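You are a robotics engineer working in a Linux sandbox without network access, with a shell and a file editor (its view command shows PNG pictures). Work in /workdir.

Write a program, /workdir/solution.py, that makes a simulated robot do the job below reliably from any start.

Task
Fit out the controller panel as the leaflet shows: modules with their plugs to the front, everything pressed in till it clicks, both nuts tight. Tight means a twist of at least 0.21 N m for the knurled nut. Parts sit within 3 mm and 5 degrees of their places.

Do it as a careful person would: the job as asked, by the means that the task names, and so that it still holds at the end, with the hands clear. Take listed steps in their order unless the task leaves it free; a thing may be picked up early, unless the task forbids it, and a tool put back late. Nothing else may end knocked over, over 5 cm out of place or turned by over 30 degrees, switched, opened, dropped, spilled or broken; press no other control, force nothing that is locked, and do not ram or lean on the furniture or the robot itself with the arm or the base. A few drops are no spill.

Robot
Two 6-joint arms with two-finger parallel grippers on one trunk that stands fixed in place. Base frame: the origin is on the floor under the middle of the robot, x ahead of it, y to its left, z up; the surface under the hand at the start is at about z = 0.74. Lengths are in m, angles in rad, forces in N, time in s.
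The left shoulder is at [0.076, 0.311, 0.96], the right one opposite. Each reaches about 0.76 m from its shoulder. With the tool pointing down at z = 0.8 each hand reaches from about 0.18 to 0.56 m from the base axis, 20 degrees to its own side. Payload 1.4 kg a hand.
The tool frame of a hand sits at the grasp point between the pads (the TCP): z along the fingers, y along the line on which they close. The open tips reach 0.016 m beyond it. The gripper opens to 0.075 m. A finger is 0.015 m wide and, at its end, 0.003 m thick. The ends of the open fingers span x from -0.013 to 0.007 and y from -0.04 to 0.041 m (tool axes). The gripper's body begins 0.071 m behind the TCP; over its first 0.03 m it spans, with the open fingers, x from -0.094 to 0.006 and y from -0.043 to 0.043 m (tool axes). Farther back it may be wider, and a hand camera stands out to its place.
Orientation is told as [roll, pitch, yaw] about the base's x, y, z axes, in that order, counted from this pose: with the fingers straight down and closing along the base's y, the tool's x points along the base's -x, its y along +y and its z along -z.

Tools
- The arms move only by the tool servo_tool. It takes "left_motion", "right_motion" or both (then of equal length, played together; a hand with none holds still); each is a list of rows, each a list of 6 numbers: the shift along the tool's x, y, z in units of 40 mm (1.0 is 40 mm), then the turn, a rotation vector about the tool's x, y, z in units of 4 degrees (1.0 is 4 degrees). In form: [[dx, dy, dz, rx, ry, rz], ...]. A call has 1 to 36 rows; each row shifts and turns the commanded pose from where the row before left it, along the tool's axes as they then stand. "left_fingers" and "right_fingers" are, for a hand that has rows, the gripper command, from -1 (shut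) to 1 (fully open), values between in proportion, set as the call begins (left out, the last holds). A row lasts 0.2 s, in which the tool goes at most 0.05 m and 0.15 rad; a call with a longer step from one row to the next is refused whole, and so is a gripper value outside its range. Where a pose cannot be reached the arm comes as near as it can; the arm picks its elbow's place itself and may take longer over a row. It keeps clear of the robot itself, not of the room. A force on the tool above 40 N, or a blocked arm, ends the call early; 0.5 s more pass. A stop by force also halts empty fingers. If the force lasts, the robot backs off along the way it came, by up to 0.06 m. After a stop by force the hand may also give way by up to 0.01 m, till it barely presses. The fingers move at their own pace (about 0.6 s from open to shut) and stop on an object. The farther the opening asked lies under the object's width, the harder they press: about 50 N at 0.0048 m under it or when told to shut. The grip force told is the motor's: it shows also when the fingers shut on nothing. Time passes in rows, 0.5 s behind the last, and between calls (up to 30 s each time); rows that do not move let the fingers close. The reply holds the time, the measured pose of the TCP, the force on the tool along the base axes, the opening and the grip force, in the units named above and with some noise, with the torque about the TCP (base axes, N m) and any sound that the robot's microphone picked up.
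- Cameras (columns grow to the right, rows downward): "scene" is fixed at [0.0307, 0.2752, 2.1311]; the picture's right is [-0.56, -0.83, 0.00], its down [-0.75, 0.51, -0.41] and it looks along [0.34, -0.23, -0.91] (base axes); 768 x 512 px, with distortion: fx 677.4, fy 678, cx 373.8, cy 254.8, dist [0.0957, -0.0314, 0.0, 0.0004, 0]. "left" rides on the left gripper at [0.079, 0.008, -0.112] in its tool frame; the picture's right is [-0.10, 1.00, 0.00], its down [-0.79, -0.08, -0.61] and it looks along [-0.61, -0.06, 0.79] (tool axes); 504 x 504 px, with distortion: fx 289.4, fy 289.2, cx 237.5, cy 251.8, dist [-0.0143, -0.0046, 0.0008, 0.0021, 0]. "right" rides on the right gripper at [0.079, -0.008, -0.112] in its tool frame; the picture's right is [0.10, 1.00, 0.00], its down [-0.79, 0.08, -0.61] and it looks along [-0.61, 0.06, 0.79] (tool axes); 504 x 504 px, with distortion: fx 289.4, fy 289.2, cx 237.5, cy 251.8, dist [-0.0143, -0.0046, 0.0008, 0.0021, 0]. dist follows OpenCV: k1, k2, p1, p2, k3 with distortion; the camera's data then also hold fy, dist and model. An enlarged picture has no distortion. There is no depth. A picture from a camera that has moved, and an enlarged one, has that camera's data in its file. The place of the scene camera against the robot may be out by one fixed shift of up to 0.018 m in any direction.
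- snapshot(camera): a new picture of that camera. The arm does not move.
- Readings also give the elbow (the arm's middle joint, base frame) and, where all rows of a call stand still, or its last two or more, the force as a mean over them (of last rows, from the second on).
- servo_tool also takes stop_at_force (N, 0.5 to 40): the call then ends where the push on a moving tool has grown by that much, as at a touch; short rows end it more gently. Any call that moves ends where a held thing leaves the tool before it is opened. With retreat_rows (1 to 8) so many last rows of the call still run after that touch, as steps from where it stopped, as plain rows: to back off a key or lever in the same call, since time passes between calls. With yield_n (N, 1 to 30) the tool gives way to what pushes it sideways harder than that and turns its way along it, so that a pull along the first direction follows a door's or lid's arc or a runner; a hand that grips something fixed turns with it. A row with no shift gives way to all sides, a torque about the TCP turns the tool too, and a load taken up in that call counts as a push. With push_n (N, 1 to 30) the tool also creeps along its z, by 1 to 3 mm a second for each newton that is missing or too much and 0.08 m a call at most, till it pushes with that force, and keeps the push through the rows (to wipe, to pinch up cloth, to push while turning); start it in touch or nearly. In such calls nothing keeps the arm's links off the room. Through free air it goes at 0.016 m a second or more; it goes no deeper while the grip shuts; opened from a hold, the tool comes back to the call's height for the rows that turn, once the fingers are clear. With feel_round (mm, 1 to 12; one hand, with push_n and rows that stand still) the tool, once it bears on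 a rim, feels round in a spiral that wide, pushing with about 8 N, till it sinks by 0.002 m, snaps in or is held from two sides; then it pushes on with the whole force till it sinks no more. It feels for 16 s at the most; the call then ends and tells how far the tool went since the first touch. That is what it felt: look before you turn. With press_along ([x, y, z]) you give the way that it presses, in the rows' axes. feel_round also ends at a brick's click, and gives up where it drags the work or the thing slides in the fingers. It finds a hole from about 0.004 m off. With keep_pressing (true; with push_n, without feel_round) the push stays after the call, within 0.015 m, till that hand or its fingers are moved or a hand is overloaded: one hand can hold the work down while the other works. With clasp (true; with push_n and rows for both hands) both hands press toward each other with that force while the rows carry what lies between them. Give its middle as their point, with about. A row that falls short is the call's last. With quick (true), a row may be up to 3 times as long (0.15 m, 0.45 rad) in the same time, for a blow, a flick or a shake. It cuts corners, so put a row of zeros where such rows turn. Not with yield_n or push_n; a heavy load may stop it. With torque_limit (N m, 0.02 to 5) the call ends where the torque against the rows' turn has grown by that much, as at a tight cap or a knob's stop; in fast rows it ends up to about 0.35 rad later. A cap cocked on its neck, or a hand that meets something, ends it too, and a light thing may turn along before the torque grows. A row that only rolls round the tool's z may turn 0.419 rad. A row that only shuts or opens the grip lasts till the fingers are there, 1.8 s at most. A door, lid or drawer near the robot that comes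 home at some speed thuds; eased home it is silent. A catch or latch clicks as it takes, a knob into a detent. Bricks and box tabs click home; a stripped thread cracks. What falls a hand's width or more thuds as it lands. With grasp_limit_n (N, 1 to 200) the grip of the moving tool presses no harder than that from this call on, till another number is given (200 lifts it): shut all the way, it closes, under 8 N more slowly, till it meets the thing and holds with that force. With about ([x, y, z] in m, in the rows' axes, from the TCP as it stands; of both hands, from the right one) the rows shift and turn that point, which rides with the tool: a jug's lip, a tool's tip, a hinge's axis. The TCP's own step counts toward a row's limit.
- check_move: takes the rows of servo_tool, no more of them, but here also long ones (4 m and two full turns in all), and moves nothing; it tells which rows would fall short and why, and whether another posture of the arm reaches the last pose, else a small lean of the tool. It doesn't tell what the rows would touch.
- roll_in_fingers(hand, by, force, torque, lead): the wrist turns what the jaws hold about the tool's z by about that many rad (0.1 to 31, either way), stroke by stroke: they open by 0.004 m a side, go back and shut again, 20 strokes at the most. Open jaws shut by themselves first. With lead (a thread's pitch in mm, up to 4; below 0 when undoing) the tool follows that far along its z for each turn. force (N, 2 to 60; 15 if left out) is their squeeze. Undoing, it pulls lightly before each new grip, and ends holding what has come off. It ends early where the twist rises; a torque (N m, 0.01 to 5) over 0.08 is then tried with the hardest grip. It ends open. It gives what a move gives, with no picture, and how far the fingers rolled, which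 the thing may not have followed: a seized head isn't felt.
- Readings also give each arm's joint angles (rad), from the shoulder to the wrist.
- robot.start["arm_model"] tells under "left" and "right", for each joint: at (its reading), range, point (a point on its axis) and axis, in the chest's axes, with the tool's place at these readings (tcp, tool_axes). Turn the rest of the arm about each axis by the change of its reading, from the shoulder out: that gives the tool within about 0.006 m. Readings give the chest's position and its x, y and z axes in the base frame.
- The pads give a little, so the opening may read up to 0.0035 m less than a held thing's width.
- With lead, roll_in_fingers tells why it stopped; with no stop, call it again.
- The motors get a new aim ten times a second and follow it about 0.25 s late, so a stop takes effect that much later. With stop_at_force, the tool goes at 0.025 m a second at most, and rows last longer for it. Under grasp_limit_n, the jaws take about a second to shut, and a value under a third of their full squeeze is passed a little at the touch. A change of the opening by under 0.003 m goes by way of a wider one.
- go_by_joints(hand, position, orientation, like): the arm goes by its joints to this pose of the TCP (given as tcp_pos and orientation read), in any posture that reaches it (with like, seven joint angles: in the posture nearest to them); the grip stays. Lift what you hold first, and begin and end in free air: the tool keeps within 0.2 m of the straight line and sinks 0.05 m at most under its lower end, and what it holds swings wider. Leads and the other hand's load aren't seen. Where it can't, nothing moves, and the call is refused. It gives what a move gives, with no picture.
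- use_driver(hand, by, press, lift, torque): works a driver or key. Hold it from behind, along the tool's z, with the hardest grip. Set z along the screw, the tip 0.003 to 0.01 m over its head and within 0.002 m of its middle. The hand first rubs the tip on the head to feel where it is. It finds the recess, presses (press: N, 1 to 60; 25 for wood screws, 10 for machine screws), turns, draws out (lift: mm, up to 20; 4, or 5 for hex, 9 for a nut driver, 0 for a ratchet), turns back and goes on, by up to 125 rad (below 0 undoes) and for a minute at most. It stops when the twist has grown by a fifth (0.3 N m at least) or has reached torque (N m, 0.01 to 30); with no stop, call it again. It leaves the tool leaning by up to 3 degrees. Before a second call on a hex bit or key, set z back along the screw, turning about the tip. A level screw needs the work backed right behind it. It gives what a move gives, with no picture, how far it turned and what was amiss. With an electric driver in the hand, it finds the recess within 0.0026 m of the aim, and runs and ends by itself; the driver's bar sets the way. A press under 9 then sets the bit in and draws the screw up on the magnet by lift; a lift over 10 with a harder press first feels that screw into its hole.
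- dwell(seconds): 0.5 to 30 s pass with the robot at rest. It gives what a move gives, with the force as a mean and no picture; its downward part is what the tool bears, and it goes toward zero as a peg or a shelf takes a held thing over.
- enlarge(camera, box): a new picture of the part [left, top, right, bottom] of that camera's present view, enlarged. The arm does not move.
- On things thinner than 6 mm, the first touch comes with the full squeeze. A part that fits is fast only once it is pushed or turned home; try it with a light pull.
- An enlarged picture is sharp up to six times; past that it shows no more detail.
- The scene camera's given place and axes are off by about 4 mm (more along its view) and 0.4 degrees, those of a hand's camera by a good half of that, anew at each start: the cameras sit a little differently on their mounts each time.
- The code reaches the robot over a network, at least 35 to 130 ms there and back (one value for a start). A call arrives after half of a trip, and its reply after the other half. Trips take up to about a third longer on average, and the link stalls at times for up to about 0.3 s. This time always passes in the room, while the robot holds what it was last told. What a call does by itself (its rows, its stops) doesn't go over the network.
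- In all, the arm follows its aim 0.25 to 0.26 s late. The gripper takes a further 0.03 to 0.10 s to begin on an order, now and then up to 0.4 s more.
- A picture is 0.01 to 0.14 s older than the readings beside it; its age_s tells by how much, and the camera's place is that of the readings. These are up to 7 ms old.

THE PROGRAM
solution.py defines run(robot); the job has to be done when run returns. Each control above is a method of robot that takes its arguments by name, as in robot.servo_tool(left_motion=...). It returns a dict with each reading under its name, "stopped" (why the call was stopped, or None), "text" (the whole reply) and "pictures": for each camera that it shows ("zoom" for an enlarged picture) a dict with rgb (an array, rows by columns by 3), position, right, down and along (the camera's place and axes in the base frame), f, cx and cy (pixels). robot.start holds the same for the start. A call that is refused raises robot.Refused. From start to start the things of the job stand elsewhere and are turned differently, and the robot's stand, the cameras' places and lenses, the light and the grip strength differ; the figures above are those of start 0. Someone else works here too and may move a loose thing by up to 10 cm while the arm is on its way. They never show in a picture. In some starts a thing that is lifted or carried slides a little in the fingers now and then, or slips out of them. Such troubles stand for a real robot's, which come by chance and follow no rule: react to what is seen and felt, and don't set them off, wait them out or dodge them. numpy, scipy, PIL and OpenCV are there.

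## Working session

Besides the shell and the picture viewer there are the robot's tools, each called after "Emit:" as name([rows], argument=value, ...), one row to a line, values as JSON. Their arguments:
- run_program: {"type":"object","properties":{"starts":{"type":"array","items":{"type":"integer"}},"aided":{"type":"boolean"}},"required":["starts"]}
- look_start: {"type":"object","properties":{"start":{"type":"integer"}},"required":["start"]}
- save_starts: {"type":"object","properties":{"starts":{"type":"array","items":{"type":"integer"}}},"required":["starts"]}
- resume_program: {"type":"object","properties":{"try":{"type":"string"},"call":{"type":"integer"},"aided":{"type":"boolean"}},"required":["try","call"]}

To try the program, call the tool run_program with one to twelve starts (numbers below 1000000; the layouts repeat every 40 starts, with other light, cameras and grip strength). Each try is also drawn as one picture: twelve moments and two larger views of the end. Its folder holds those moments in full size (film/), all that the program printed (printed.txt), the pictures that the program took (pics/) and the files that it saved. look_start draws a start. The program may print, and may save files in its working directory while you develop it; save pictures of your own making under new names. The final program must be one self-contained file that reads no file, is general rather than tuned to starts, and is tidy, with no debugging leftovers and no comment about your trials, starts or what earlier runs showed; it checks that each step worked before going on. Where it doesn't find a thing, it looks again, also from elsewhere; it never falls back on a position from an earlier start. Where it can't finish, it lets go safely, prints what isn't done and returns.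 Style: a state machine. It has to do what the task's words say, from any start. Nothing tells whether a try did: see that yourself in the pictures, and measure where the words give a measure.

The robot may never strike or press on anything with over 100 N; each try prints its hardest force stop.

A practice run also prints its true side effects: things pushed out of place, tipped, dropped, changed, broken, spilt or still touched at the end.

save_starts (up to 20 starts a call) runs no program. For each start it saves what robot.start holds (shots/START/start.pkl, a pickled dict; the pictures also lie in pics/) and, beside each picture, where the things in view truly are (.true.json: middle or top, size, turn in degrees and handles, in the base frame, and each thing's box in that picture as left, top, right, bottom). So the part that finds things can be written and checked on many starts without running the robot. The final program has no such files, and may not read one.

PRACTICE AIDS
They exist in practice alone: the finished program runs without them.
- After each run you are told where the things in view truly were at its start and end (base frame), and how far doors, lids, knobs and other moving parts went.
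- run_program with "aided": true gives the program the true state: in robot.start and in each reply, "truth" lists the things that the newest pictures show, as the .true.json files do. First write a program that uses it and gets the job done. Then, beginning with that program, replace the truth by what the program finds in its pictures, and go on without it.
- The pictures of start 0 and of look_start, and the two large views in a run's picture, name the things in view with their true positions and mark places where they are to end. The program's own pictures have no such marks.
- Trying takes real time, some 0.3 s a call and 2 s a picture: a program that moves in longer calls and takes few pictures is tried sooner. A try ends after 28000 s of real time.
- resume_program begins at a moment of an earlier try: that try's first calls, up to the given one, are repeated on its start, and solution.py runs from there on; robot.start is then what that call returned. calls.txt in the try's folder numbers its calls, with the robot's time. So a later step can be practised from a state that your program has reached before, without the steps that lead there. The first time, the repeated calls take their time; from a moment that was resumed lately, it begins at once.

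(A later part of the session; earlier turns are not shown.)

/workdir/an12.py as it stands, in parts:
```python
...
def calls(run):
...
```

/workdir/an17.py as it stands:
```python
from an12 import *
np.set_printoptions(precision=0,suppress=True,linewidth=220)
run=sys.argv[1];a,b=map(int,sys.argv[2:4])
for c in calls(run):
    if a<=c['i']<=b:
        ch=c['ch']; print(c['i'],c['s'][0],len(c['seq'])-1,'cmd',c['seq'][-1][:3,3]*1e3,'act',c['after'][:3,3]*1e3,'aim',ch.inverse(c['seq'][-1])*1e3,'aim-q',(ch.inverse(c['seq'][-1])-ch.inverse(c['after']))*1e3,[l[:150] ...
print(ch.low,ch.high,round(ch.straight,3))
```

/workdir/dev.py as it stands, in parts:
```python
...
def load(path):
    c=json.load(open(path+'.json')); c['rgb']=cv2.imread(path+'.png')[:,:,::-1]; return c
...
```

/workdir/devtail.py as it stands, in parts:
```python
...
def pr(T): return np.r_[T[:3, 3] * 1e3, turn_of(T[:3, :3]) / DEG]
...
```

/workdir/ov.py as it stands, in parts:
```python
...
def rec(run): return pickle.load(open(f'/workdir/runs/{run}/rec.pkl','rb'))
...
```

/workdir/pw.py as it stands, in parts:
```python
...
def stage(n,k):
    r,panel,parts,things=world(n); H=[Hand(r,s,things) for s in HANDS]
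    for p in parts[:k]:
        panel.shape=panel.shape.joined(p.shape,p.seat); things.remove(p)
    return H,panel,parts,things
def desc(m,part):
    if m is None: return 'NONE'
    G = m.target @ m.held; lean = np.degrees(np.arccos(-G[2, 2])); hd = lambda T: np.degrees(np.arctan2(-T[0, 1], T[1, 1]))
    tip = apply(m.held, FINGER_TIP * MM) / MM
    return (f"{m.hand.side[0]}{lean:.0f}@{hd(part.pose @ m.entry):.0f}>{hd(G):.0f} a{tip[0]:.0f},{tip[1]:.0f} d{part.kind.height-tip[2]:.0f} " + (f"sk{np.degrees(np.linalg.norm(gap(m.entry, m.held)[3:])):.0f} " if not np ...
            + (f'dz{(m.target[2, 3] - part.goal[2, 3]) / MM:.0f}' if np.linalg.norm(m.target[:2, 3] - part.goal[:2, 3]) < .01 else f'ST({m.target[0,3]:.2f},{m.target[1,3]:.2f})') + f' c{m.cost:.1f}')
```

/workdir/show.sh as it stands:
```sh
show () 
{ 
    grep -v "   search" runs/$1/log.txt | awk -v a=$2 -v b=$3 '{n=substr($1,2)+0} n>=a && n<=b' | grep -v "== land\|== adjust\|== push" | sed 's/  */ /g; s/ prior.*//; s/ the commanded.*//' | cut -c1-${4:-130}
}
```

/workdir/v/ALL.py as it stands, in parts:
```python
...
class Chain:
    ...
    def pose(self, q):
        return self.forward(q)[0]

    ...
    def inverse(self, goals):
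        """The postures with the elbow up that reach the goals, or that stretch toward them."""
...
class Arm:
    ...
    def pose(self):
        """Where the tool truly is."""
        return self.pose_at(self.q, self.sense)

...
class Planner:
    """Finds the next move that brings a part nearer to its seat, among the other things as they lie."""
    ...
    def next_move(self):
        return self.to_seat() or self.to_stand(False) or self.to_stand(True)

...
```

```bash
cd /workdir && grep -h "heard:" runs/01[0-4]_*/log.txt | sed 's/.*heard: //' | cut -c1-40 | sort | uniq -c; grep -c "heard: .*pop" runs/01[0-4]_*/log.txt | grep -v ":0"; python seq.py 'relay|fuse|bar' 014_start5 014_start7 014_start10 014_start12 | cut -c1-260 | paste - - | cut -c1-250; cat dev.py pw.py t10.py
```

```text
     36 pop
      1 pop | stopped in row 16 (right hand): th
    255 snap
      3 snap | stopped in row 5 (left hand): the
     30 snap | stopped in row 6 (left hand): the
      3 snap | stopped in row 6 (right hand): th
      1 snap | stopped in row 8 (left hand): the
      2 thud
runs/013_start0/log.txt:14
runs/013_start11/log.txt:2
runs/013_start13/log.txt:1
runs/013_start14/log.txt:4
runs/013_start3/log.txt:9
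runs/013_start5/log.txt:1
runs/013_start7/log.txt:3
runs/013_start8/log.txt:1
runs/014_start2/log.txt:1
runs/014_start3/log.txt:1
start5 orange relay : 	   pick@29 (L38 to -90 seat dz 0) hov . PUSH@41 SNAP l39/16.0N off[-0.3 -0.5 -0.2 -1.5 0.1 -0.2] fitted
start5 teal relay : 	   pick@49 (L29 to -90 seat dz 0) hov . PUSH@61 SNAP l29/16.0N off[0.2 -0.3 0. -1.8 -0.3 -0.1] fitted 
   pick@70 (R43 to 89 seat dz 0) hov . PUSH@82 SNAP r43/16.0N off[-0.4 0.9 -0.2 0.5 0.4 -0.3] fitted	start5 orange relay : 
   pick@90 (R38 to 90 seat dz 0) hov . PUSH@102 SNAP r39/16.0N off[-0.3 0.5 0.1 0.5 0.1 0.3] fitted	start5 yellow fuse : 
   pick@110 (R20 to -0 seat dz 0) hov . PUSH@123 SNAP r20/16.0N off[-0.6 -0.1 0.8 -0.1 0.3 -0.3] fitted	start5 green fuse : 
   pick@131 (R21 to -0 seat dz 0) hov . PUSH@143 SNAP r21/16.0N off[0.1 -0. -0.1 -0.1 0.4 -0.2] fitted	start5 red fuse : 
   pick@151 (R20 to -0 seat dz 0) hov . PUSH@163 SNAP r21/16.0N off[0.1 0.1 -0.5 0.1 0.2 0. ] fitted	start5 steel bar : 
   pick@171 (R55 to 90 seat dz 8) hov . . PUSH@186 r54/6.0N off[0.3 0.4 -0.6 0.2 1.2 0.3] fitted	start7 orange relay : 
   pick@32 (L30 to 0 seat dz 0) hov . PUSH@44 SNAP !F40 off[0.2 0.2 -0.5 0.4 0.3 -0. ] fitted	start7 teal relay : 
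   pick@53 (R51 to 90 seat dz 0) hov . PUSH@65 SNAP r52/16.0N off[-0.4 -0.6 0.4 0.7 -0.1 1. ] fitted 	   pick@73 (R44 to 90 seat dz 0) hov . . PUSH@87 SNAP r46/16.0N off[0. 0. -0.1 -0.1 -0.2 -0.6] fitted
start7 orange relay : 	   pick@95 (R41 to 90 seat dz 0) hov . PUSH@107 SNAP r42/16.0N off[0. 0.4 -0.1 0.2 -1.2 0.3] fitted
start7 yellow fuse : 	   pick@115 (R20 to 0 seat dz 0) hov . . PUSH@129 SNAP r20/16.0N off[-0.1 -0.1 0.7 -0.1 -1.2 -0.4] fitted
start7 green fuse : 	   pick@137 (R20 to 0 seat dz 0) hov . PUSH@149 SNAP r20/16.0N off[0.6 -0. -0.3 -0. -0.9 -0.3] fitted
start7 red fuse : 	   pick@157 (R19 to 0 seat dz 0) hov . PUSH@169 SNAP r19/16.0N off[0.8 0.1 -0.9 -0. -0.2 -0.3] fitted
start7 steel bar : 	   pick@177 (R50 to 90 seat dz 8) hov back_off@187 hov (R66 to 91 seat dz 8) hov . . PUSH@199 r64/6.0N off[0.1 0.4 -0.2 0.1 0.6 -0.4] fitted
start10 orange relay : 	   pick@29 (L48 to 0 seat dz 0) hov . PUSH@41 SNAP l49/16.0N off[1.2 0. -0.3 0.3 -0.3 0.1] fitted
start10 teal relay : 	   pick@49 (L25 to -90 seat dz 0) hov . PUSH@61 l24/16.0N SNAP l25/20.0N off[0.2 0.1 0.5 -1.7 -0. -0.3] fitted 
   pick@72 (R39 to 90 seat dz 0) hov . back_off@86 hov back_off@92 set_down !F40 !F40 (R39 to 90 seat dz 0) hov back_off@103 hov back_off@108 set_down 	   pick@119 (R53 to 90 seat dz 0) hov back_off@127 hov back_off@131 set_down 
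   pick@142 (R38 to 0 seat dz 0) hov . PUSH@154 SNAP r37/16.0N off[0.7 0.2 -0.1 1.8 -1.3 -0. ] fitted	start10 orange relay : 
   pick@162 (R43 to 90 seat dz 0) hov . PUSH@175 SNAP r43/16.0N off[0. -0.2 0.3 -0.8 -1.5 0.3] fitted	start10 yellow fuse : 
   pick@183 (R21 to 0 seat dz 0) hov . . PUSH@197 SNAP r21/16.0N off[-0.2 0.1 0.9 -0. -1.4 -0. ] fitted	start10 green fuse : 
   pick@205 (R20 to 0 seat dz 0) hov . PUSH@217 SNAP r20/16.0N off[0.7 -0.1 -0.3 0. -1.1 -0.4] fitted	start10 red fuse : 
   pick@225 (R20 to 0 seat dz 0) hov . . PUSH@239 SNAP r20/16.0N off[0.3 0.1 -0.7 -0.1 0.5 -0.3] fitted	start10 steel bar : 
   pick@249 look_around@257 	   pick@261 
   pick@268 	   pick@275 
   pick@284 look_around@292 	   pick@296 look_around@303 
   pick@307 look_around@314 	   pick@318 !F40 look_around@330 
   pick@334 (R56 to 89 seat dz 8) hov . . PUSH@350 r55/6.0N off[-0.5 -0.2 0.1 -0. -0.3 0.1] fitted	start12 orange relay : 
   pick@29 (L29 to -0 seat dz 0) hov . PUSH@42 SNAP l30/16.0N off[0.8 0.1 -0.3 0.5 -1.4 -0.3] fitted	start12 teal relay : 
   pick@51 (R41 to -1 seat dz 0) hov . . PUSH@65 SNAP r42/16.0N off[0.3 -0. -0.2 1.6 1. -0.3] fitted 	   pick@73 (R52 to 90 seat dz 0) hov . PUSH@85 SNAP r53/16.0N off[-0.6 -0.5 1. 1.3 -0.4 -0. ] fitted
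start12 orange relay : 	   pick@93 (R45 to 89 seat dz 0) hov . PUSH@105 SNAP r45/16.0N off[-0.2 -0.3 0.1 -1.2 -0.3 0.1] fitted
start12 yellow fuse : 	   pick@113 (R25 to -0 seat dz 0) hov . PUSH@125 SNAP r26/16.0N off[0.2 -0.1 0.4 -0.2 -1.3 -0.3] fitted
start12 green fuse : 	   pick@133 (R19 to -0 seat dz 0) hov . . PUSH@147 SNAP r19/16.0N off[0.6 -0. -0.4 0.2 -0.5 -0.2] fitted
start12 red fuse : 	   pick@155 (R20 to -0 seat dz 0) hov . PUSH@167 SNAP r20/16.0N off[0.8 0.1 -0.7 -0.1 -0.8 -0.1] fitted
start12 steel bar : 	   pick@175 (R50 to 90 seat dz 8) hov back_off@184 hov . . . . PUSH@198 r50/6.0N r51/7.0N . . . PUSH@208 r50/6.0N off[-0.7 0.1 -0.5 0.1 -0.8 0.2] fitted
import json, pickle, glob, os, time, sys
_src=''.join(open(f).read() for f in sorted(glob.glob('/workdir/src/[a-y]_*.py')))
exec(compile(_src,'ALL','exec'))
open('/workdir/v/ALL.py','w').write(_src)
from mont import mont
np.set_printoptions(precision=2,suppress=True,linewidth=200)
def load(path):
    c=json.load(open(path+'.json')); c['rgb']=cv2.imread(path+'.png')[:,:,::-1]; return c
def overlay(pic,items,scale=1,gain=1.0):
    im=np.clip(255*(pic.rgb[:,:,::-1]/255)**gain,0,255).astype(np.uint8).copy()
    if scale!=1: im=cv2.resize(im,None,fx=scale,fy=scale,interpolation=cv2.INTER_CUBIC)
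    for it in items:
        shape,pose=it[:2]; others=it[2] if len(it)>2 else ()
        o=Outline(pic,shape,pose,others)
        if not len(o): continue
        o.measure(3,1.0); m,w=o.match(pose,1.8)
        for p,ww in zip(o.pixels,w):
            cv2.circle(im,tuple((((p+.5)*scale-.5)*16).round().astype(int).tolist()),14,(0,255,255) if ww>.3 else (255,0,255),-1,cv2.LINE_AA,4)
    return im
def pr(T): return np.r_[T[:3,3]*1e3,turn_of(T[:3,:3])/DEG]
def mmdeg(v): return np.r_[v[:3]*1e3,v[3:]/DEG]
def firmness(*a): return np.linalg.inv(doubt_of(*a))
"""planning world: the first n parts fitted"""
from feas import world,Rb
from dev import *
def stage(n,k):
    r,panel,parts,things=world(n); H=[Hand(r,s,things) for s in HANDS]
    for p in parts[:k]:
        panel.shape=panel.shape.joined(p.shape,p.seat); things.remove(p)
    return H,panel,parts,things
def desc(m,part):
    if m is None: return 'NONE'
    G = m.target @ m.held; lean = np.degrees(np.arccos(-G[2, 2])); hd = lambda T: np.degrees(np.arctan2(-T[0, 1], T[1, 1]))
    tip = apply(m.held, FINGER_TIP * MM) / MM
    return (f"{m.hand.side[0]}{lean:.0f}@{hd(part.pose @ m.entry):.0f}>{hd(G):.0f} a{tip[0]:.0f},{tip[1]:.0f} d{part.kind.height-tip[2]:.0f} " + (f"sk{np.degrees(np.linalg.norm(gap(m.entry, m.held)[3:])):.0f} " if not np.allclose(m.entry,m.held) else '')
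            + (f'dz{(m.target[2, 3] - part.goal[2, 3]) / MM:.0f}' if np.linalg.norm(m.target[:2, 3] - part.goal[:2, 3]) < .01 else f'ST({m.target[0,3]:.2f},{m.target[1,3]:.2f})') + f' c{m.cost:.1f}')
from pw import *
for n in eval(sys.argv[1]):
    H,panel,parts,things=stage(n,0); out=[]; t=time.time()
    for i,p in enumerate(parts):
        if p.pose is not None and i in eval(sys.argv[2]):
            o=f'{i}:'
            for k in range(3):
                m=Planner(H,p,things,[]).next_move(); o+=' '+desc(m,p)
                if m is None or 'dz' in desc(m,p): break
                p.pose=m.target
            out.append(o)
        panel.shape=panel.shape.joined(p.shape,p.seat); things.remove(p)
    print(n,' | '.join(out),f'{time.time()-t:.0f}s',flush=True)
```

```bash
cd /workdir && . ./show.sh; show 014_start10 74 112 140 | grep -v "== [lapch]"; python an17.py 014_start10 79 96 | cut -c1-230
```

```text
[74 128s] fit#37 teal relay 0.86/186 d [-0.3 -1.3 -0.1 -0.9 0.2 -0.4]
[78 133s] fit#38 teal relay 0.79/163 d [ 0. -0.7 0.1 1.3 -0.2 0.2]
[78 133s] opening 27.0 hold vs plan [ 0.1 0.1 0.4 1.3 -0. 0.2]
[78 133s] right lean 39 to 90 tip [-0. -1. 20.] skew 0 seat dz 0 cost 1.2
[81 139s] fit#39 teal relay 0.77/43 d [ 0.1 -0.7 0.4 -0.4 -0.1 0. ]
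[81 139s] fit#40 panel 0.38/700 d [-7.4 -5.6 -5.1 -1. 1.2 -0.4]
[81 139s] fit#41 panel 0.69/677 d [-27.8 -5.5 -37.9 -3.6 6.9 0.3]
[84 144s] fit#42 panel 0.13/700 d [-0.6 1.4 -0.5 0.3 0.2 0.3]
[84 144s] fit#43 panel 0.13/700 d [-0.8 1.5 -0.9 0.4 0.3 0.7]
[84 144s] fit#44 teal relay 0.45/107 d [ 0.1 0.1 0.1 -0.2 -0.4 0. ]
[86 148s] fit#45 panel 0.15/700 d [ 2.7 -1.1 -0.1 0.2 -0.4 -0.4]
[86 148s] in place None
[86 148s] miss [ 1.3 -0.4 -2. 0.2 0.3 0.2] F [ 3.6 0.1 11.8]
[86 148s] == back_off teal relay
[92 157s] fit#46 teal relay 0.79/56 d [ 0.2 0.4 -1.4 -0.3 -0.2 0. ]
[92 157s] fit#47 panel 0.16/656 d [ 0.3 -0.2 1.5 0.1 -0. -0.2]
[92 157s] fit#48 panel 0.22/652 d [ 1.1 3.8 7.6 1.3 0. -0.8]
[92 157s] == back_off teal relay
[94 161s] == set_down teal relay
[95 162s] >> servo_tool None right hand out of reach, approached as far as the arm can: row 2 (row 2: joint 3, 4 at its end (1 is at the sho
[95 162s] TROUBLE out of reach
[95 162s] == recover teal relay
[97 164s] >> servo_tool None right hand out of reach, approached as far as the arm can: row 2 (row 2: joint 4 at its end (1 is at the should
[97 164s] TROUBLE out of reach
[97 164s] == recover teal relay
[100 168s] right lean 39 to 90 tip [-0. -1. 21.] skew 0 seat dz 0 cost 2.2
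[103 172s] fit#49 teal relay 0.78/55 d [ 0.1 0.8 -0.4 -0.5 -0.1 0.1]
[103 172s] fit#50 panel 0.13/533 d [-1.1 -0.1 2.1 0.1 -0.1 -0.1]
[103 172s] fit#51 panel 0.53/523 d [24.1 -5.1 29.1 0.5 -4.3 0.2]
[103 172s] == back_off teal relay
[108 181s] fit#52 teal relay 0.76/50 d [-0. 0.1 -0. 0.1 -0.2 0. ]
[108 181s] fit#53 panel 0.18/640 d [-2.5 0.7 3.9 0.7 0.6 -0.3]
[108 181s] fit#54 panel 0.45/538 d [26.8 2.3 31.2 2.3 -4.6 -1.8]
[108 181s] == back_off teal relay
[110 185s] == set_down teal relay
[112 189s] fit#55 teal relay 0.82/166 d [ 0.1 -0.5 0.4 -0.4 0. -0. ]
79 r 21 cmd [521.  65. 833.] act [488.  44. 779.] aim [ 567. 1134.  741.  819. 1013. -835.] aim-q [   2. -254.  337. -348.    7.   15.] []
82 r 7 cmd [498.  65. 771.] act [515.  70. 800.] aim [ 580. 1304.  626.  903.  982. -824.] aim-q [  7.  -6. 115. -50.  -1.  11.] []
85 r 11 cmd [489.  55. 736.] act [515.  71. 797.] aim [ 579. 1338.  686.  865. 1000. -837.] aim-q [ 10.  13. 191. -90.  31.   6.] []
87 r 2 cmd [515.  72. 800.] act [517.  71. 802.] aim [ 571. 1322.  492.  956.  968. -845.] aim-q [  4.  -4.  16. -11.   1.  -2.] []
88 r 5 cmd [491.  57. 790.] act [507.  66. 802.] aim [ 571. 1367.  418. 1123.  968. -845.] aim-q [  6.  24. -14.  74.  14.   7.] []
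90 r 12 cmd [505.  66. 800.] act [500.  63. 800.] aim [ 579. 1281.  556.  972. 1000. -826.] aim-q [   2.  -58.  121. -104.    9.    7.] []
93 r 2 cmd [500.  65. 803.] act [500.  63. 801.] aim [ 580. 1337.  429. 1079.  990. -834.] aim-q [ 2. -5.  5. -7. -1. -1.] []
94 r 5 cmd [472.  46. 795.] act [471.  46. 786.] aim [ 580. 1346.  430. 1217.  990. -834.] aim-q [  2. -26.  15.  -3.   5.   3.] []
95 r 18 cmd [ 349. -244.  789.] act [448.  32. 789.] aim [  -63.   456.  2153.   663.   865. -1611.] aim-q [-642. -902. 1718. -662. -120. -774.] ['right hand out of reach, approached as far as the arm can: row 2 (row 2: joint 3, 4
96 r 1 cmd [ 350. -242.  796.] act [449.  32. 787.] aim [  -63.   432.  2158.   667.   853. -1616.] aim-q [-644. -924. 1712. -645. -132. -782.] []
[-3. -2.  0. -2.  0. -2.] [3. 2. 3. 2. 3. 2.] 0.24
```

```bash
cd /workdir && cat > raw.py <<'E'
import sys,pickle,numpy as np
run=sys.argv[1]; R=pickle.load(open(f'runs/{run}/rec.pkl','rb'))['rec']
for i in range(int(sys.argv[2]),int(sys.argv[3])+1):
    n,k,r=R[i-1]
    s='left' if 'left_motion' in k or k.get('hand')=='left' else 'right'
    if n in('snapshot','enlarge'): print(i,n); continue
    print(i,n,s[0],len(k.get(s+'_motion',[])),{a:(np.round(b,3).tolist() if not isinstance(b,str) else b) for a,b in k.items() if 'motion' not in a},'t',r['t'],'p',r[s+'_tcp_pos'],'o',r[s+'_orientation'],'q',r[s+'_joint angles'],'F',r[s+'_wrist_force'],r['stopped'])
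E
python raw.py 014_start10 76 83; python ov.py 014_start10 38 40 41 42 s.7
```

```text
76 servo_tool r 4 {'right_fingers': -1.0} t 131.8 p [0.4573, -0.3424, 0.7753] o [0.005, -0.698, 1.426] q [-0.29, 0.782, 0.0, 1.634, 0.853, 0.881, -1.763] F [0.0, 0.9, 2.3] None
77 servo_tool r 5 {} t 133.4 p [0.4517, -0.3404, 0.8128] o [0.033, -0.7, 1.409] q [-0.288, 0.703, 0.0, 1.606, 0.981, 0.883, -1.761] F [0.4, 0.5, -2.0] None
78 enlarge
79 servo_tool r 21 {} t 138.6 p [0.488, 0.0436, 0.7791] o [0.248, -0.541, 1.4] q [0.565, 1.546, 0.0, 0.08, 1.332, 1.005, -0.852] F [4.3, 1.8, -3.7] None
80 go_by_joints r 0 {'hand': 'right', 'position': [0.521, 0.065, 0.833], 'orientation': [-0.001, -0.7, 1.533], 'like': [0.567, 1.134, 0.0, 0.741, 0.819, 1.013, -0.836]} t 139.4 p [0.5164, 0.0619, 0.817] o [0.089, -0.653, 1.486] q [0.565, 1.522, 0.0, 0.0, 1.262, 1.007, -0.846] F [-7.0, -3.6, -3.6] None
81 snapshot
82 servo_tool r 7 {} t 142.8 p [0.5147, 0.0702, 0.8] o [0.103, -0.675, 1.484] q [0.572, 1.573, 0.0, -0.026, 1.227, 0.983, -0.836] F [-6.7, -5.8, 6.3] None
83 go_by_joints r 0 {'hand': 'right', 'position': [0.498, 0.065, 0.771], 'orientation': [0.17, -0.637, 1.442], 'like': [0.58, 1.304, 0.0, 0.626, 0.903, 0.982, -0.825]} t 143.6 p [0.5148, 0.0706, 0.8] o [0.103, -0.677, 1.484] q [0.572, 1.571, 0.0, -0.023, 1.223, 0.981, -0.836] F [-6.2, -6.0, 4.8] None
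```

View /workdir/v/a.png

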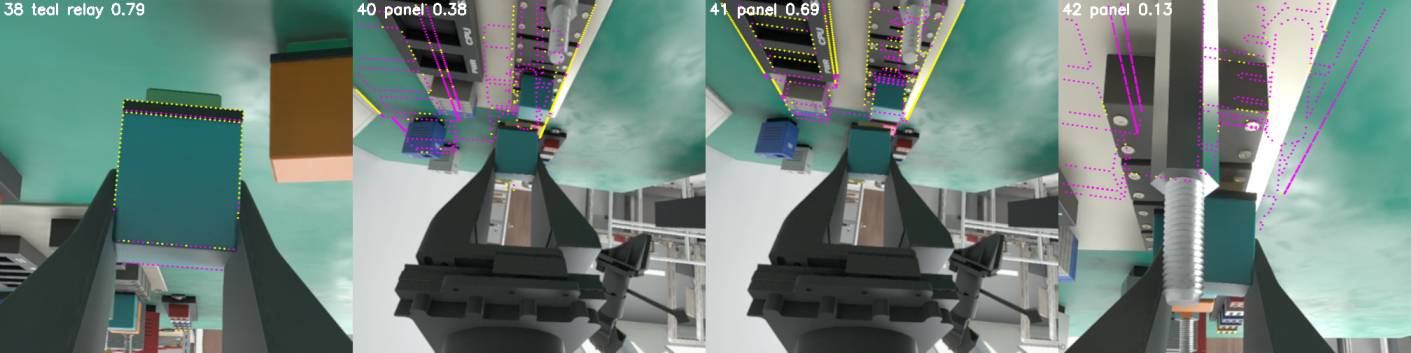

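```bash
cd /workdir && cat an12.py | head -40; cat > an23.py <<'E'
from an12 import *
np.set_printoptions(precision=0,suppress=True,linewidth=220)
for run in sorted(glob.glob('runs/01[234]_*')):
    run=os.path.basename(run); out=[]
    try: C=list(calls(run))
    except Exception as e: print(run,e); continue
    for c in C:
        ch=c['ch']; q=ch.inverse(np.array(c['seq'])); e=q[:,2]; j=c['r'][c['s']+'_joint angles'][3]
        if e.min()<.43 or j<.3: out.append(f"{c['i']}{c['s'][0]}:{e.min():.2f}/{e[-1]:.2f}/{j:.2f}"+('!' if j<.24 else ''))
    if out: print(run,len(out),' '.join(out[:14]))
c=[c for c in calls('014_start10') if c['i']==79][0]; print(c['ch'].inverse(np.array(c['seq']))[:,1:4].T*1e3)
E
python an23.py
```

```text
from dev import *
import sys
def tp(r,s): return frame(r[s+'_tcp_pos'], Rotation.from_euler('xyz',r[s+'_orientation']).as_matrix()@TOOL_DOWN)
def calls(run):
    R=pickle.load(open(f'runs/{run}/rec.pkl','rb')); st=R['start']
    ch={s:Chain(st['arm_model'][s],frame(st['chest position'])) for s in HANDS}
    cmd={s:tp(st,s) for s in HANDS}; act=dict(cmd)
    for i,(n,k,r) in enumerate(R['rec'],1):
        if n=='servo_tool':
            for s in HANDS:
                if s+'_motion' in k:
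                    seq=[cmd[s]]
                    for row in k[s+'_motion']:
                        row=np.array(row); seq.append(seq[-1]@frame(row[:3]*.04,turn(row[3:]*4*DEG)))
                    yield dict(i=i,s=s,seq=seq,before=act[s],after=tp(r,s),stop=r['stopped'],r=r,k=k,ch=ch[s])
                    act[s]=tp(r,s); cmd[s]=act[s] if r['stopped'] else seq[-1]
        elif n=='go_by_joints':
            s=k['hand']; cmd[s]=frame(k['position'],Rotation.from_euler('xyz',k['orientation']).as_matrix()@TOOL_DOWN); act[s]=tp(r,s)
if __name__=='__main__':
    rows=[]
    for run in sorted(glob.glob(f'runs/{sys.argv[1]}_start*')):
        for c in calls(run[5:]):
            g=gap(c['after'],c['seq'][-1]); gb=gap(c['before'],c['seq'][-1])
            if np.linalg.norm(g[:3])>.07 and len(c['seq'])<17 and (not c['stop'] or 'blocked' in c['stop']):
                dq=c['ch'].inverse(c['seq'][-1])-c['ch'].inverse(c['after'])
                rows.append((run[9:],c['i'],c['s'][0],len(c['seq'])-1,np.linalg.norm(g[:3])*1e3,np.linalg.norm(g[3:])/DEG,np.linalg.norm(gb[:3])*1e3,np.linalg.norm(gb[3:])/DEG,bool(c['stop']),dq*1e3,c['ch'].inverse(c['seq'][-1]),c['ch'].slack(c['ch'].inverse(c['seq'][-1]))))
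    pickle.dump(rows,open('v/rows.pkl','wb'))
    print(len(rows),sum(r[8] for r in rows))
    for lo in range(70,135,5):
        these=[r for r in rows if lo<=r[4]<lo+5]; print('gap',lo,len(these),sum(r[8] for r in these))
    for lo in range(8,24,1):
        these=[r for r in rows if lo<=r[5]<lo+1]; print('deg',lo,len(these),sum(r[8] for r in these))
012_start0 [Errno 2] No such file or directory: 'runs/012_start0/rec.pkl'
013_start0 33 203l:0.38/0.38/0.39 205l:0.38/0.53/0.54 207l:0.36/0.36/0.37 209l:0.36/0.38/0.35 211l:0.33/0.33/0.32 212l:0.33/0.38/0.32 213l:0.38/0.38/0.33 215l:0.38/0.39/0.38 217l:0.38/0.39/0.36 219l:0.34/0.61/0.60 229l:0.90/0.91/0.28 231l:0.28/0.28/0.30 232l:0.28/0.28/0.28 233l:0.28/0.39/0.38
013_start11 9 142l:0.38/0.68/0.67 329r:0.39/0.62/0.62 331r:0.38/0.38/0.45 333r:0.38/0.78/0.77 903r:0.38/0.51/0.49 920r:0.36/0.50/0.49 928r:0.36/0.36/0.44 929r:0.36/0.36/0.41 930r:0.35/2.21/2.22
013_start13 9 160l:0.38/0.70/0.07! 161l:0.40/0.40/0.08! 162l:0.38/0.38/0.00! 164l:0.38/0.70/0.71 168l:0.38/0.73/0.71 214r:0.41/0.97/0.97 1107r:0.38/0.58/0.88 1111r:0.27/0.54/0.87 1137r:0.25/2.02/2.19
013_start14 1 1073r:0.42/0.73/0.75
013_start3 5 182r:0.35/0.61/0.64 186r:0.36/0.65/0.63 200r:0.39/0.54/0.59 209r:0.39/0.50/0.50 217r:0.40/2.33/2.31
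013_start5 31 150r:0.42/0.96/0.94 194r:0.39/0.87/0.88 489r:0.42/0.96/0.92 561r:0.38/0.38/0.45 563r:0.38/0.38/0.45 565r:0.38/0.38/0.48 567r:0.38/0.38/0.42 569r:0.38/0.40/0.43 571r:0.38/0.38/0.43 573r:0.38/0.38/0.41 575r:0.38/0.40/0.43 576r:0.41/0.41/0.41 577r:0.38/0.38/0.48 579r:0.38/0.38/0.45
013_start7 1 722r:0.38/1.03/1.02
013_start8 1 473l:0.41/0.55/0.48
013_start9 1 461r:0.37/0.89/0.91
014_start0 7 51l:0.37/0.50/0.50 53l:0.41/0.41/0.43 55l:0.37/1.31/1.37 70l:0.38/0.49/0.49 74l:0.38/1.34/1.36 149l:0.39/1.80/1.83 156l:0.38/0.55/0.52
014_start10 21 56l:0.37/0.75/0.77 79r:0.38/0.74/0.08! 82r:0.50/0.63/-0.03! 85r:0.56/0.69/-0.01! 87r:0.49/0.49/-0.00! 88r:0.42/0.42/0.05! 90r:0.42/0.56/0.05! 93r:0.43/0.43/0.04! 94r:0.43/0.43/0.06! 95r:0.43/2.15/0.05! 96r:2.15/2.16/0.05! 97r:2.14/2.17/0.10! 98r:2.17/2.17/0.17! 101r:0.42/0.57/0.56
014_start11 1 129l:0.38/0.56/0.56
014_start12 2 58r:0.38/0.63/0.65 72r:0.38/1.48/1.47
014_start13 5 125l:0.39/0.69/0.65 127l:0.39/0.39/0.54 129l:0.39/0.69/0.67 167r:0.37/0.50/0.45 178r:0.39/1.27/1.27
014_start14 1 135l:0.40/1.11/1.10
014_start2 1 57l:0.36/1.47/1.47
014_start3 10 50l:0.36/0.53/0.50 59l:0.37/1.36/1.37 132l:0.39/0.69/0.64 148l:0.38/0.66/0.65 182l:0.37/1.38/1.37 200r:0.38/0.38/0.36 202r:0.38/0.87/0.84 401r:0.35/0.79/0.75 425r:0.41/0.41/0.41 427r:0.40/0.90/0.88
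014_start5 1 56l:0.38/1.16/1.15
014_start8 1 56l:0.39/1.33/1.31
014_start9 1 129l:0.40/1.07/1.06
[[ 683.  662.  614.  571.  638.  708.  766.  830.  891.  953. 1023. 1097. 1152. 1236. 1241. 1249. 1208. 1120. 1119. 1134. 1134. 1134.]
 [1593. 1578. 1527. 1447. 1347. 1223. 1118. 1003.  890.  775.  642.  501.  466.  376.  376.  376.  408.  616.  717.  741.  741.  741.]
 [ 990. 1028. 1127. 1250. 1276. 1287. 1290. 1302. 1314. 1330. 1355. 1387. 1425. 1488. 1405. 1305. 1178.  946.  845.  819.  819.  819.]]
```

```bash
cd /workdir && . ./show.sh; show 014_start10 246 340 130 | grep -v "== [lapch]\|panel"; python ov.py 014_start10 c249 c251 c253 c259 c261 c263 c268 c270 c275 c277 s.6 n5
```

```text
[247 395s] fit#135 steel bar 0.97/104 d [10.3 -1.1 -4.1 0.6 -3.8 0.2]
[247 395s] right lean 55 from 48 to 90 tip [2. 0. 1.] skew 45 seat dz 8 cost 9.6
[249 398s] fit#136 steel bar 0.95/96 d [ 8. 1.9 -0.2 0.5 -2. 0.7]
[251 400s] fit#137 steel bar 0.62/135 d [-2.1 4.5 0.9 0.7 0.3 -0.1]
[259 414s] steel bar [ 686. -246. 741. -2. -2. 94.]
[259 414s] right lean 55 from 49 to 90 tip [2. 0. 1.] skew 45 seat dz 8 cost 9.4
[261 421s] fit#139 steel bar 0.88/144 d [ 4.2 0.8 -5.2 0.9 -0.3 2.2]
[263 422s] fit#140 steel bar 0.88/158 d [ 0.5 -1.3 1.2 -0.5 0. -0.1]
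[266 427s] right lean 50 from -39 to 90 tip [-1. 0. 2.] skew 45 seat dz 0 cost 10.3
[268 434s] fit#141 steel bar 0.83/147 d [ 0.6 1.1 -1.7 0.3 0.5 -0.8]
[270 435s] fit#142 steel bar 0.84/170 d [ 2.2 -0.1 0.3 -0.2 -0. -0.3]
[273 441s] right lean 50 from -40 to 90 tip [-1. 0. 2.] skew 45 seat dz 0 cost 10.4
[275 444s] fit#143 steel bar 0.79/126 d [ 0.3 0.1 1.1 -0.1 0.1 0.1]
[277 446s] fit#144 steel bar 0.82/153 d [ 1.3 -0.4 0.7 0. 0.1 -0.1]
[279 447s] fit#145 steel bar 0.88/181 d [-3.5 -0.3 -1.9 0. 0.4 -0.3]
[282 452s] right lean 55 from 50 to 90 tip [2. 0. 1.] skew 45 seat dz 8 cost 10.9
[284 459s] fit#146 steel bar 0.88/142 d [-0. -0.7 0. -0.3 -0.7 0.1]
[286 460s] fit#147 steel bar 0.89/156 d [ 1.2 0.2 0.8 -0.1 -0.4 0.1]
[294 474s] steel bar [ 708. -246. 740. -1. -0. 79.]
[294 474s] right lean 50 from 34 to 90 tip [1. 0. 2.] skew 45 seat dz 0 cost 11.8
[296 480s] fit#149 steel bar 0.93/185 d [ 1.5 0.5 -2.4 0.4 -1.1 0.8]
[298 482s] fit#150 steel bar 0.84/206 d [ 1. -0.9 -0.1 -0.1 -0.7 0.6]
[305 493s] steel bar [ 717. -247. 739. 4. -4. -108.]
[305 493s] right lean 55 from 42 to 90 tip [-2. 0. 1.] skew 30 seat dz 8 cost 7.8
[307 500s] fit#152 steel bar 0.96/151 d [ 0.1 0.7 -1.4 0.4 1.1 0.2]
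[309 501s] fit#153 steel bar 0.90/193 d [-2.8 -1.3 1.5 0.1 1.7 -0.5]
[316 513s] steel bar [ 718. -243. 740. -1. -0. 64.]
[316 513s] right lean 45 from 34 to 90 tip [-27. 0. 1.] skew 30 seat dz 0 cost 11.0
[318 520s] fit#155 steel bar 0.89/95 d [ 4.1 -1.6 1.1 -0.1 -0.8 -0.2]
[320 522s] fit#156 steel bar 0.97/149 d [ 2.2 -0.3 0.3 -0.3 -1. 0.1]
[325 528s] >> servo_tool stopped in row 1 (right hand): the force on the tool passed its limit at 40 N (the readings are from afte
[325 528s] TROUBLE stopped in row 1 (right hand): the force on the tool passed its limit at 40 N (the readings are from after the 
[325 528s] == recover steel bar
[328 533s] right lean 55 from 34 to 90 tip [2. 0. 1.] skew 30 seat dz 8 cost 12.1
[330 536s] fit#157 steel bar 0.25/149 d [-1.8 9.5 1.4 0.5 0.2 0.6]
[332 541s] steel bar [ 737. -244. 740. -1. -0. 42.]
[332 541s] right lean 55 from 27 to 90 tip [2. 0. 1.] skew 15 seat dz 8 cost 7.3
[334 546s] fit#159 steel bar 0.82/144 d [-1.6 -0.6 -0.1 -0.5 -1.1 0.4]
[336 548s] fit#160 steel bar 0.91/232 d [ 0.3 -0.1 0.1 0.7 0.6 0.1]Traceback (most recent call last):
  File "/workdir/ov.py", line 23, in <module>
    im=(255*(shot(run,int(a[1:]))['rgb'][:,:,::-1]/255)**.75).astype(np.uint8).copy();cv2.putText(im,a,(5,20),0,.7,(255,255,255),2);ims.append(im)
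             ~~~~^^^^^^^^^^^^^^^^
  File "/workdir/ov.py", line 10, in shot
    return load(_M[run][call][:-4])
                ~~~~~~~^^^^^^
KeyError: 253
```

```bash
cd /workdir && sed -i 's/    return load(_M\[run\]\[call\]\[:-4\])/    return load(_M[run][min(c for c in _M[run] if c>=call)][:-4])/' ov.py && python ov.py 014_start10 135 136 137 139 140 141 142 147 150 153 s.6 n5; python raw.py 014_start10 252 257 | cut -c1-220;  python raw.py 014_start10 264 266 | cut -c1-220; python - <<'E'
import pickle
R=pickle.load(open('runs/014_start10/rec.pkl','rb'))['rec']
for a,b in((252,257),(287,292),(299,303),(310,314),(321,326),(337,342)): print([round(r.get('right_opening',0)*1e3,1) for n,k,r in R[a-1:b]])
E
```

```text
252 servo_tool r 5 {} t 401.6 p [0.7099, -0.2487, 0.7695] o [0.011, -1.026, 0.91] q [-0.077, 1.45, 0.0, 0.536, 0.428, 0.768, -0.67] F [-3.6, -0.6, 2.4] None
253 servo_tool r 4 {} t 403.3 p [0.7073, -0.2493, 0.7701] o [0.032, -1.014, 0.885] q [-0.077, 1.435, 0.0, 0.555, 0.435, 0.775, -0.667] F [2.8, -1.3, 0.1] None
254 servo_tool r 2 {} t 404.3 p [0.7058, -0.2493, 0.7687] o [0.046, -1.007, 0.866] q [-0.075, 1.428, 0.0, 0.571, 0.433, 0.782, -0.66] F [8.9, -0.7, 2.0] None
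255 servo_tool r 4 {'right_fingers': -1.0} t 406.1 p [0.7061, -0.2495, 0.7668] o [0.036, -1.007, 0.872] q [-0.075, 1.428, 0.0, 0.579, 0.419, 0.787, -0.66] F [7.6, -0.6, 0.5] None
256 servo_tool r 2 {'right_fingers': 0.44} t 407.5 p [0.7047, -0.2505, 0.769] o [0.049, -0.995, 0.859] q [-0.075, 1.428, 0.0, 0.562, 0.454, 0.792, -0.663] F [4.3, -0.1, 2.7] None
257 servo_tool r 5 {} t 409.3 p [0.7053, -0.2511, 0.8069] o [0.037, -0.988, 0.864] q [-0.073, 1.36, 0.0, 0.546, 0.536, 0.803, -0.663] F [9.0, -1.6, -2.1] None
264 servo_tool r 5 {} t 424.0 p [0.6999, -0.2616, 0.7696] o [-0.02, -0.997, 0.89] q [-0.087, 1.325, 0.0, 0.777, 0.312, 0.815, -0.667] F [-4.3, 0.6, 2.9] None
265 servo_tool r 5 {} t 425.6 p [0.7018, -0.2574, 0.7692] o [-0.023, -1.019, 0.909] q [-0.086, 1.335, 0.0, 0.771, 0.293, 0.792, -0.667] F [-0.9, -0.6, 3.0] None
266 servo_tool r 5 {} t 427.2 p [0.6948, -0.2561, 0.7829] o [0.033, -0.998, 0.862] q [-0.086, 1.295, 0.0, 0.778, 0.36, 0.792, -0.665] F [-0.9, -0.2, -2.3] None
[59.5, 59.5, 59.5, 0.0, 54.4, 54.4]
[60.0, 60.1, 60.1, 0.0, 53.9, 53.9]
[59.8, 59.8, 0.0, 53.9, 53.9]
[49.8, 49.9, 0.0, 44.2, 44.4]
[49.9, 49.8, 49.8, 0.0, 44.2, 52.2]
[43.9, 43.9, 43.9, 21.0, 21.0, 0.0]
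```

View /workdir/v/a.png

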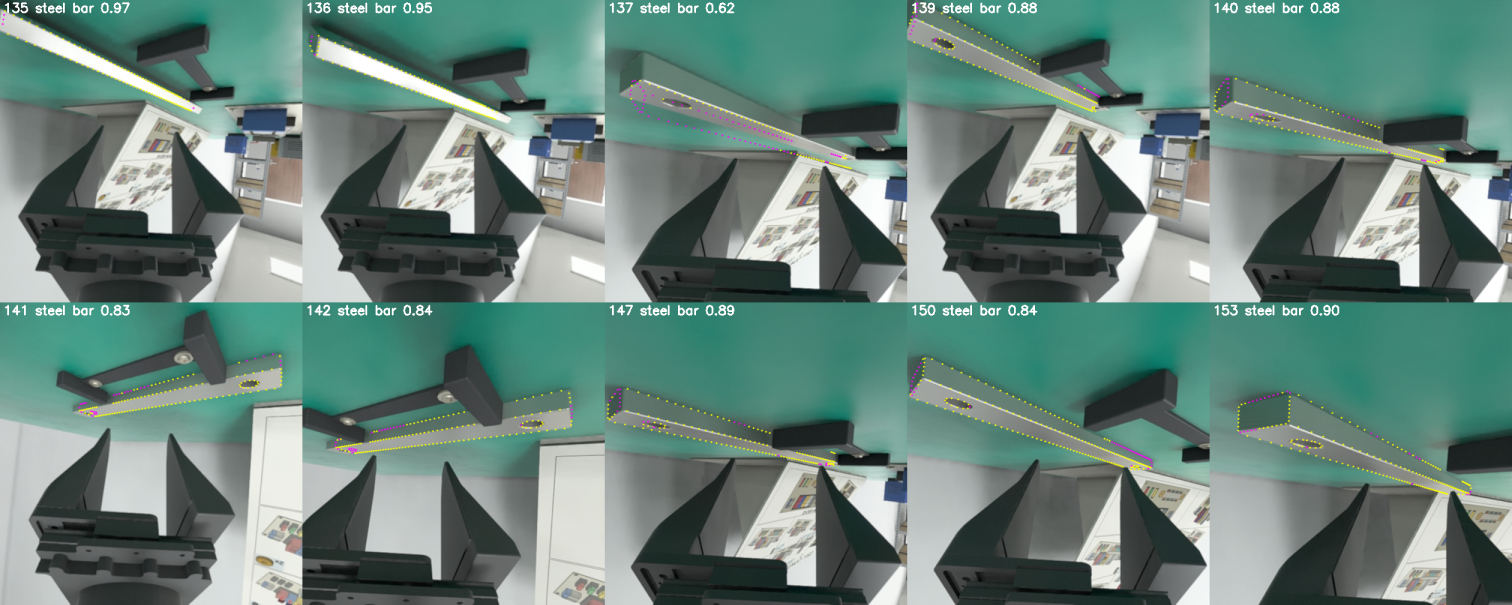

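```bash
cd /workdir && cat feas.py | head -30; cat > t11.py <<'E'
from pw import *
np.set_printoptions(precision=0,suppress=True,linewidth=220)
for n in range(20):
    H,panel,parts,things=stage(n,17); p=parts[17]; rest=[t for t in things if t.name=='rest'][0]
    m=Planner(H,p,things,[]).next_move()
    print(n,'rest',rest.pose[:2,3]*1e3,'bar',pr(p.pose),desc(m,p),'nuts',[q.pose[:2,3]*1e3 for q in parts[18:] if q.pose is not None])
E
python t11.py 2>&1 | sed 's/array//g; s/  */ /g'; grep -h -A1 "== plan steel" runs/01[0-4]*/log.txt | grep lean | awk '{print $3,$5,$7,"skew",$(NF-6)}' | sort | uniq -c | wc -l
```

```text
from dev import *
class Rb: pass
def world(n):
    r=Rb(); r.start=pickle.load(open(f'shots/{n}/start.pkl','rb')); T=json.load(open(f'shots/{n}/pics/000_scene.true.json'))['things']
    panel=Thing('panel',panel_shape(),False).lies(frame([.574,.030,.74]),doubt_of(.15,.07)); parts=parts_list(panel)
    def P(t,z=.74): return frame([*t['centre'][:2],z])@yawed((t['yaw']+90)*DEG)
    D=doubt_of((2.5,2.5,.3),(.3,.3,3))
    for p,nm in zip(parts,('power','processor','safety','input','output')):
        for t in T:
            if t['name'].startswith(nm): p.lies(P(t),D)
    for p in parts[5:10]: p.lies(frame([.48,dict(red=.249,white=.287,blue=.325,grey=.363,yellow=.401)[p.colour],.743]),D)
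    R=[t for t in T if 'relay' in t['name']]
    for p,t in zip([parts[i] for i in (10,11,13,12)],R): p.lies(P(t),D)
    for p in parts[14:17]: p.lies(frame([.565,dict(red=-.187,yellow=-.225,green=-.263)[p.colour],.743]),D)
    for t in T:
        if 'bar' in t['name']: parts[17].lies(frame([*t['centre'][:2],t['centre'][2]-.004])@yawed(t['yaw']*DEG),D)
    rng=np.random.default_rng(n)
    for p,y in zip(parts[18:],(-.34,-.39)): p.lies(frame([rng.uniform(.5,.78),y,.74]),D)
    fix=[Thing('plug rack',rack_shape(192,9),False).lies(frame([.48,.325,.74]),D),Thing('fuse rack',rack_shape(114,14),False).lies(frame([.565,-.225,.74]),D),Thing('rest',rest_shape(),False).lies(frame([.657,-.2,.74]),D)]
    return r,panel,parts,[panel]+parts+fix
def desc(m):
    if m is None: return 'NONE'
    T=m.part.pose@m.entry; G=m.target@m.held; lean=lambda T:np.degrees(np.arccos(-T[2,2])); hd=lambda T:np.degrees(np.arctan2(-T[0,1],T[1,1]))
    tip=apply(m.held,FINGER_TIP*MM)/MM
    return f"{m.hand.side[0]}{lean(T):.0f}@{hd(T):.0f}>{hd(G):.0f} a{tip[0]:.0f}d{m.part.kind.height-tip[2]:.0f}"+(f" sk{np.degrees(np.linalg.norm(gap(m.entry,m.held)[3:])):.0f}" if not np.allclose(m.entry,m.held) else '')+('' if m.final else f' ST({m.target[0,3]:.2f},{m.target[1,3]:.2f})')+f' c{m.cost:.1f}'
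if __name__=='__main__':
  sel=eval(sys.argv[2]) if len(sys.argv)>2 else range(20)
  for n in eval(sys.argv[1]):
    r,panel,parts,things=world(n); H=[Hand(r,s,things) for s in HANDS]; out=[]; t=time.time()
    for i,p in enumerate(parts):
0 rest [ 657. -200.] bar [ 667. -255. 750. 0. 0. -88.] r50@-43>90 a3,0 d13 sk45 dz8 c5.5 nuts [([ 678., -340.]), ([ 576., -390.])]
1 rest [ 657. -200.] bar [ 671. -246. 747. -0. -0. -128.] r50@37>90 a-1,0 d10 sk15 dz8 c3.9 nuts [([ 643., -340.]), ([ 766., -390.])]
2 rest [ 657. -200.] bar [ 669. -234. 750. 0. 0. -87.] r50@48>90 a-3,0 d13 sk45 dz8 c5.6 nuts [([ 573., -340.]), ([ 584., -390.])]
3 rest [ 657. -200.] bar [ 678. -272. 750. 0. 0. -79.] r50@-49>90 a3,0 d13 sk30 dz8 c5.1 nuts [([ 524., -340.]), ([ 566., -390.])]
4 rest [ 657. -200.] bar [ 773. -217. 740. -0. -0. -97.] NONE nuts [([ 764., -340.]), ([ 643., -390.])]
5 rest [ 657. -200.] bar [ 667. -255. 750. 0. 0. -87.] r50@-42>90 a3,0 d13 sk45 dz8 c5.4 nuts [([ 725., -340.]), ([ 726., -390.])]
6 rest [ 657. -200.] bar [ 643. -232. 750. -0. -0. -91.] r50@59>90 a-1,0 d6 sk30 dz0 c6.5 nuts [([ 651., -340.]), ([ 596., -390.])]
7 rest [ 657. -200.] bar [ 673. -257. 750. 0. 0. -88.] r50@-43>90 a3,0 d13 sk45 dz8 c5.7 nuts [([ 675., -340.]), ([ 751., -390.])]
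8 rest [ 657. -200.] bar [ 676. -254. 750. -0. -0. -97.] r50@38>90 a-3,0 d13 sk45 dz8 c5.6 nuts [([ 592., -340.]), ([ 776., -390.])]
9 rest [ 657. -200.] bar [ 663. -273. 750. -0. -0. -94.] r50@56>90 a-3,0 d13 sk30 dz8 c5.3 nuts [([ 744., -340.]), ([ 580., -390.])]
10 rest [ 657. -200.] bar [ 697. -254. 745. 0. 0. -83.] r50@-38>90 a1,0 d10 sk45 dz8 c7.1 nuts [([ 768., -340.]), ([ 558., -390.])]
11 rest [ 657. -200.] bar [ 647. -233. 750. -0. -0. -91.] r50@59>90 a-1,0 d6 sk30 dz0 c6.5 nuts [([ 536., -340.]), ([ 640., -390.])]
12 rest [ 657. -200.] bar [ 670. -152. 747. -0. -0. -111.] r50@54>90 a-3,0 d13 sk15 dz8 c3.8 nuts [([ 570., -340.]), ([ 765., -390.])]
13 rest [ 657. -200.] bar [ 667. -271. 750. 0. 0. -87.] r50@-42>90 a3,0 d13 sk45 dz8 c5.6 nuts [([ 742., -340.]), ([ 739., -390.])]
14 rest [ 657. -200.] bar [ 667. -253. 750. -0. -0. -94.] r50@41>90 a-3,0 d13 sk45 dz8 c5.6 nuts [([ 733., -340.]), ([ 601., -390.])]
15 rest [ 657. -200.] bar [ 660. -249. 750. 0. 0. -90.] r55@60>90 a-4,0 d13 sk30 dz8 c5.1 nuts [([ 694., -340.]), ([ 728., -390.])]
16 rest [ 657. -200.] bar [ 664. -238. 750. 0. 0. -85.] r50@-40>90 a3,0 d13 sk45 dz8 c5.6 nuts [([ 659., -340.]), ([ 621., -390.])]
17 rest [ 657. -200.] bar [ 692. -277. 745. -0. -0. -101.] r55@49>90 a-3,0 d10 sk30 dz8 c5.8 nuts [([ 737., -340.]), ([ 545., -390.])]
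18 rest [ 657. -200.] bar [ 712. -250. 740. -0. -0. -99.] r50@36>90 a26,-0 d6 sk45 dz8 c10.8 nuts [([ 612., -340.]), ([ 701., -390.])]
19 rest [ 657. -200.] bar [ 708. -222. 740. -0. -0. -94.] r50@41>90 a26,-0 d6 sk45 dz8 c11.7 nuts [([ 618., -340.]), ([ 759., -390.])]
40
```

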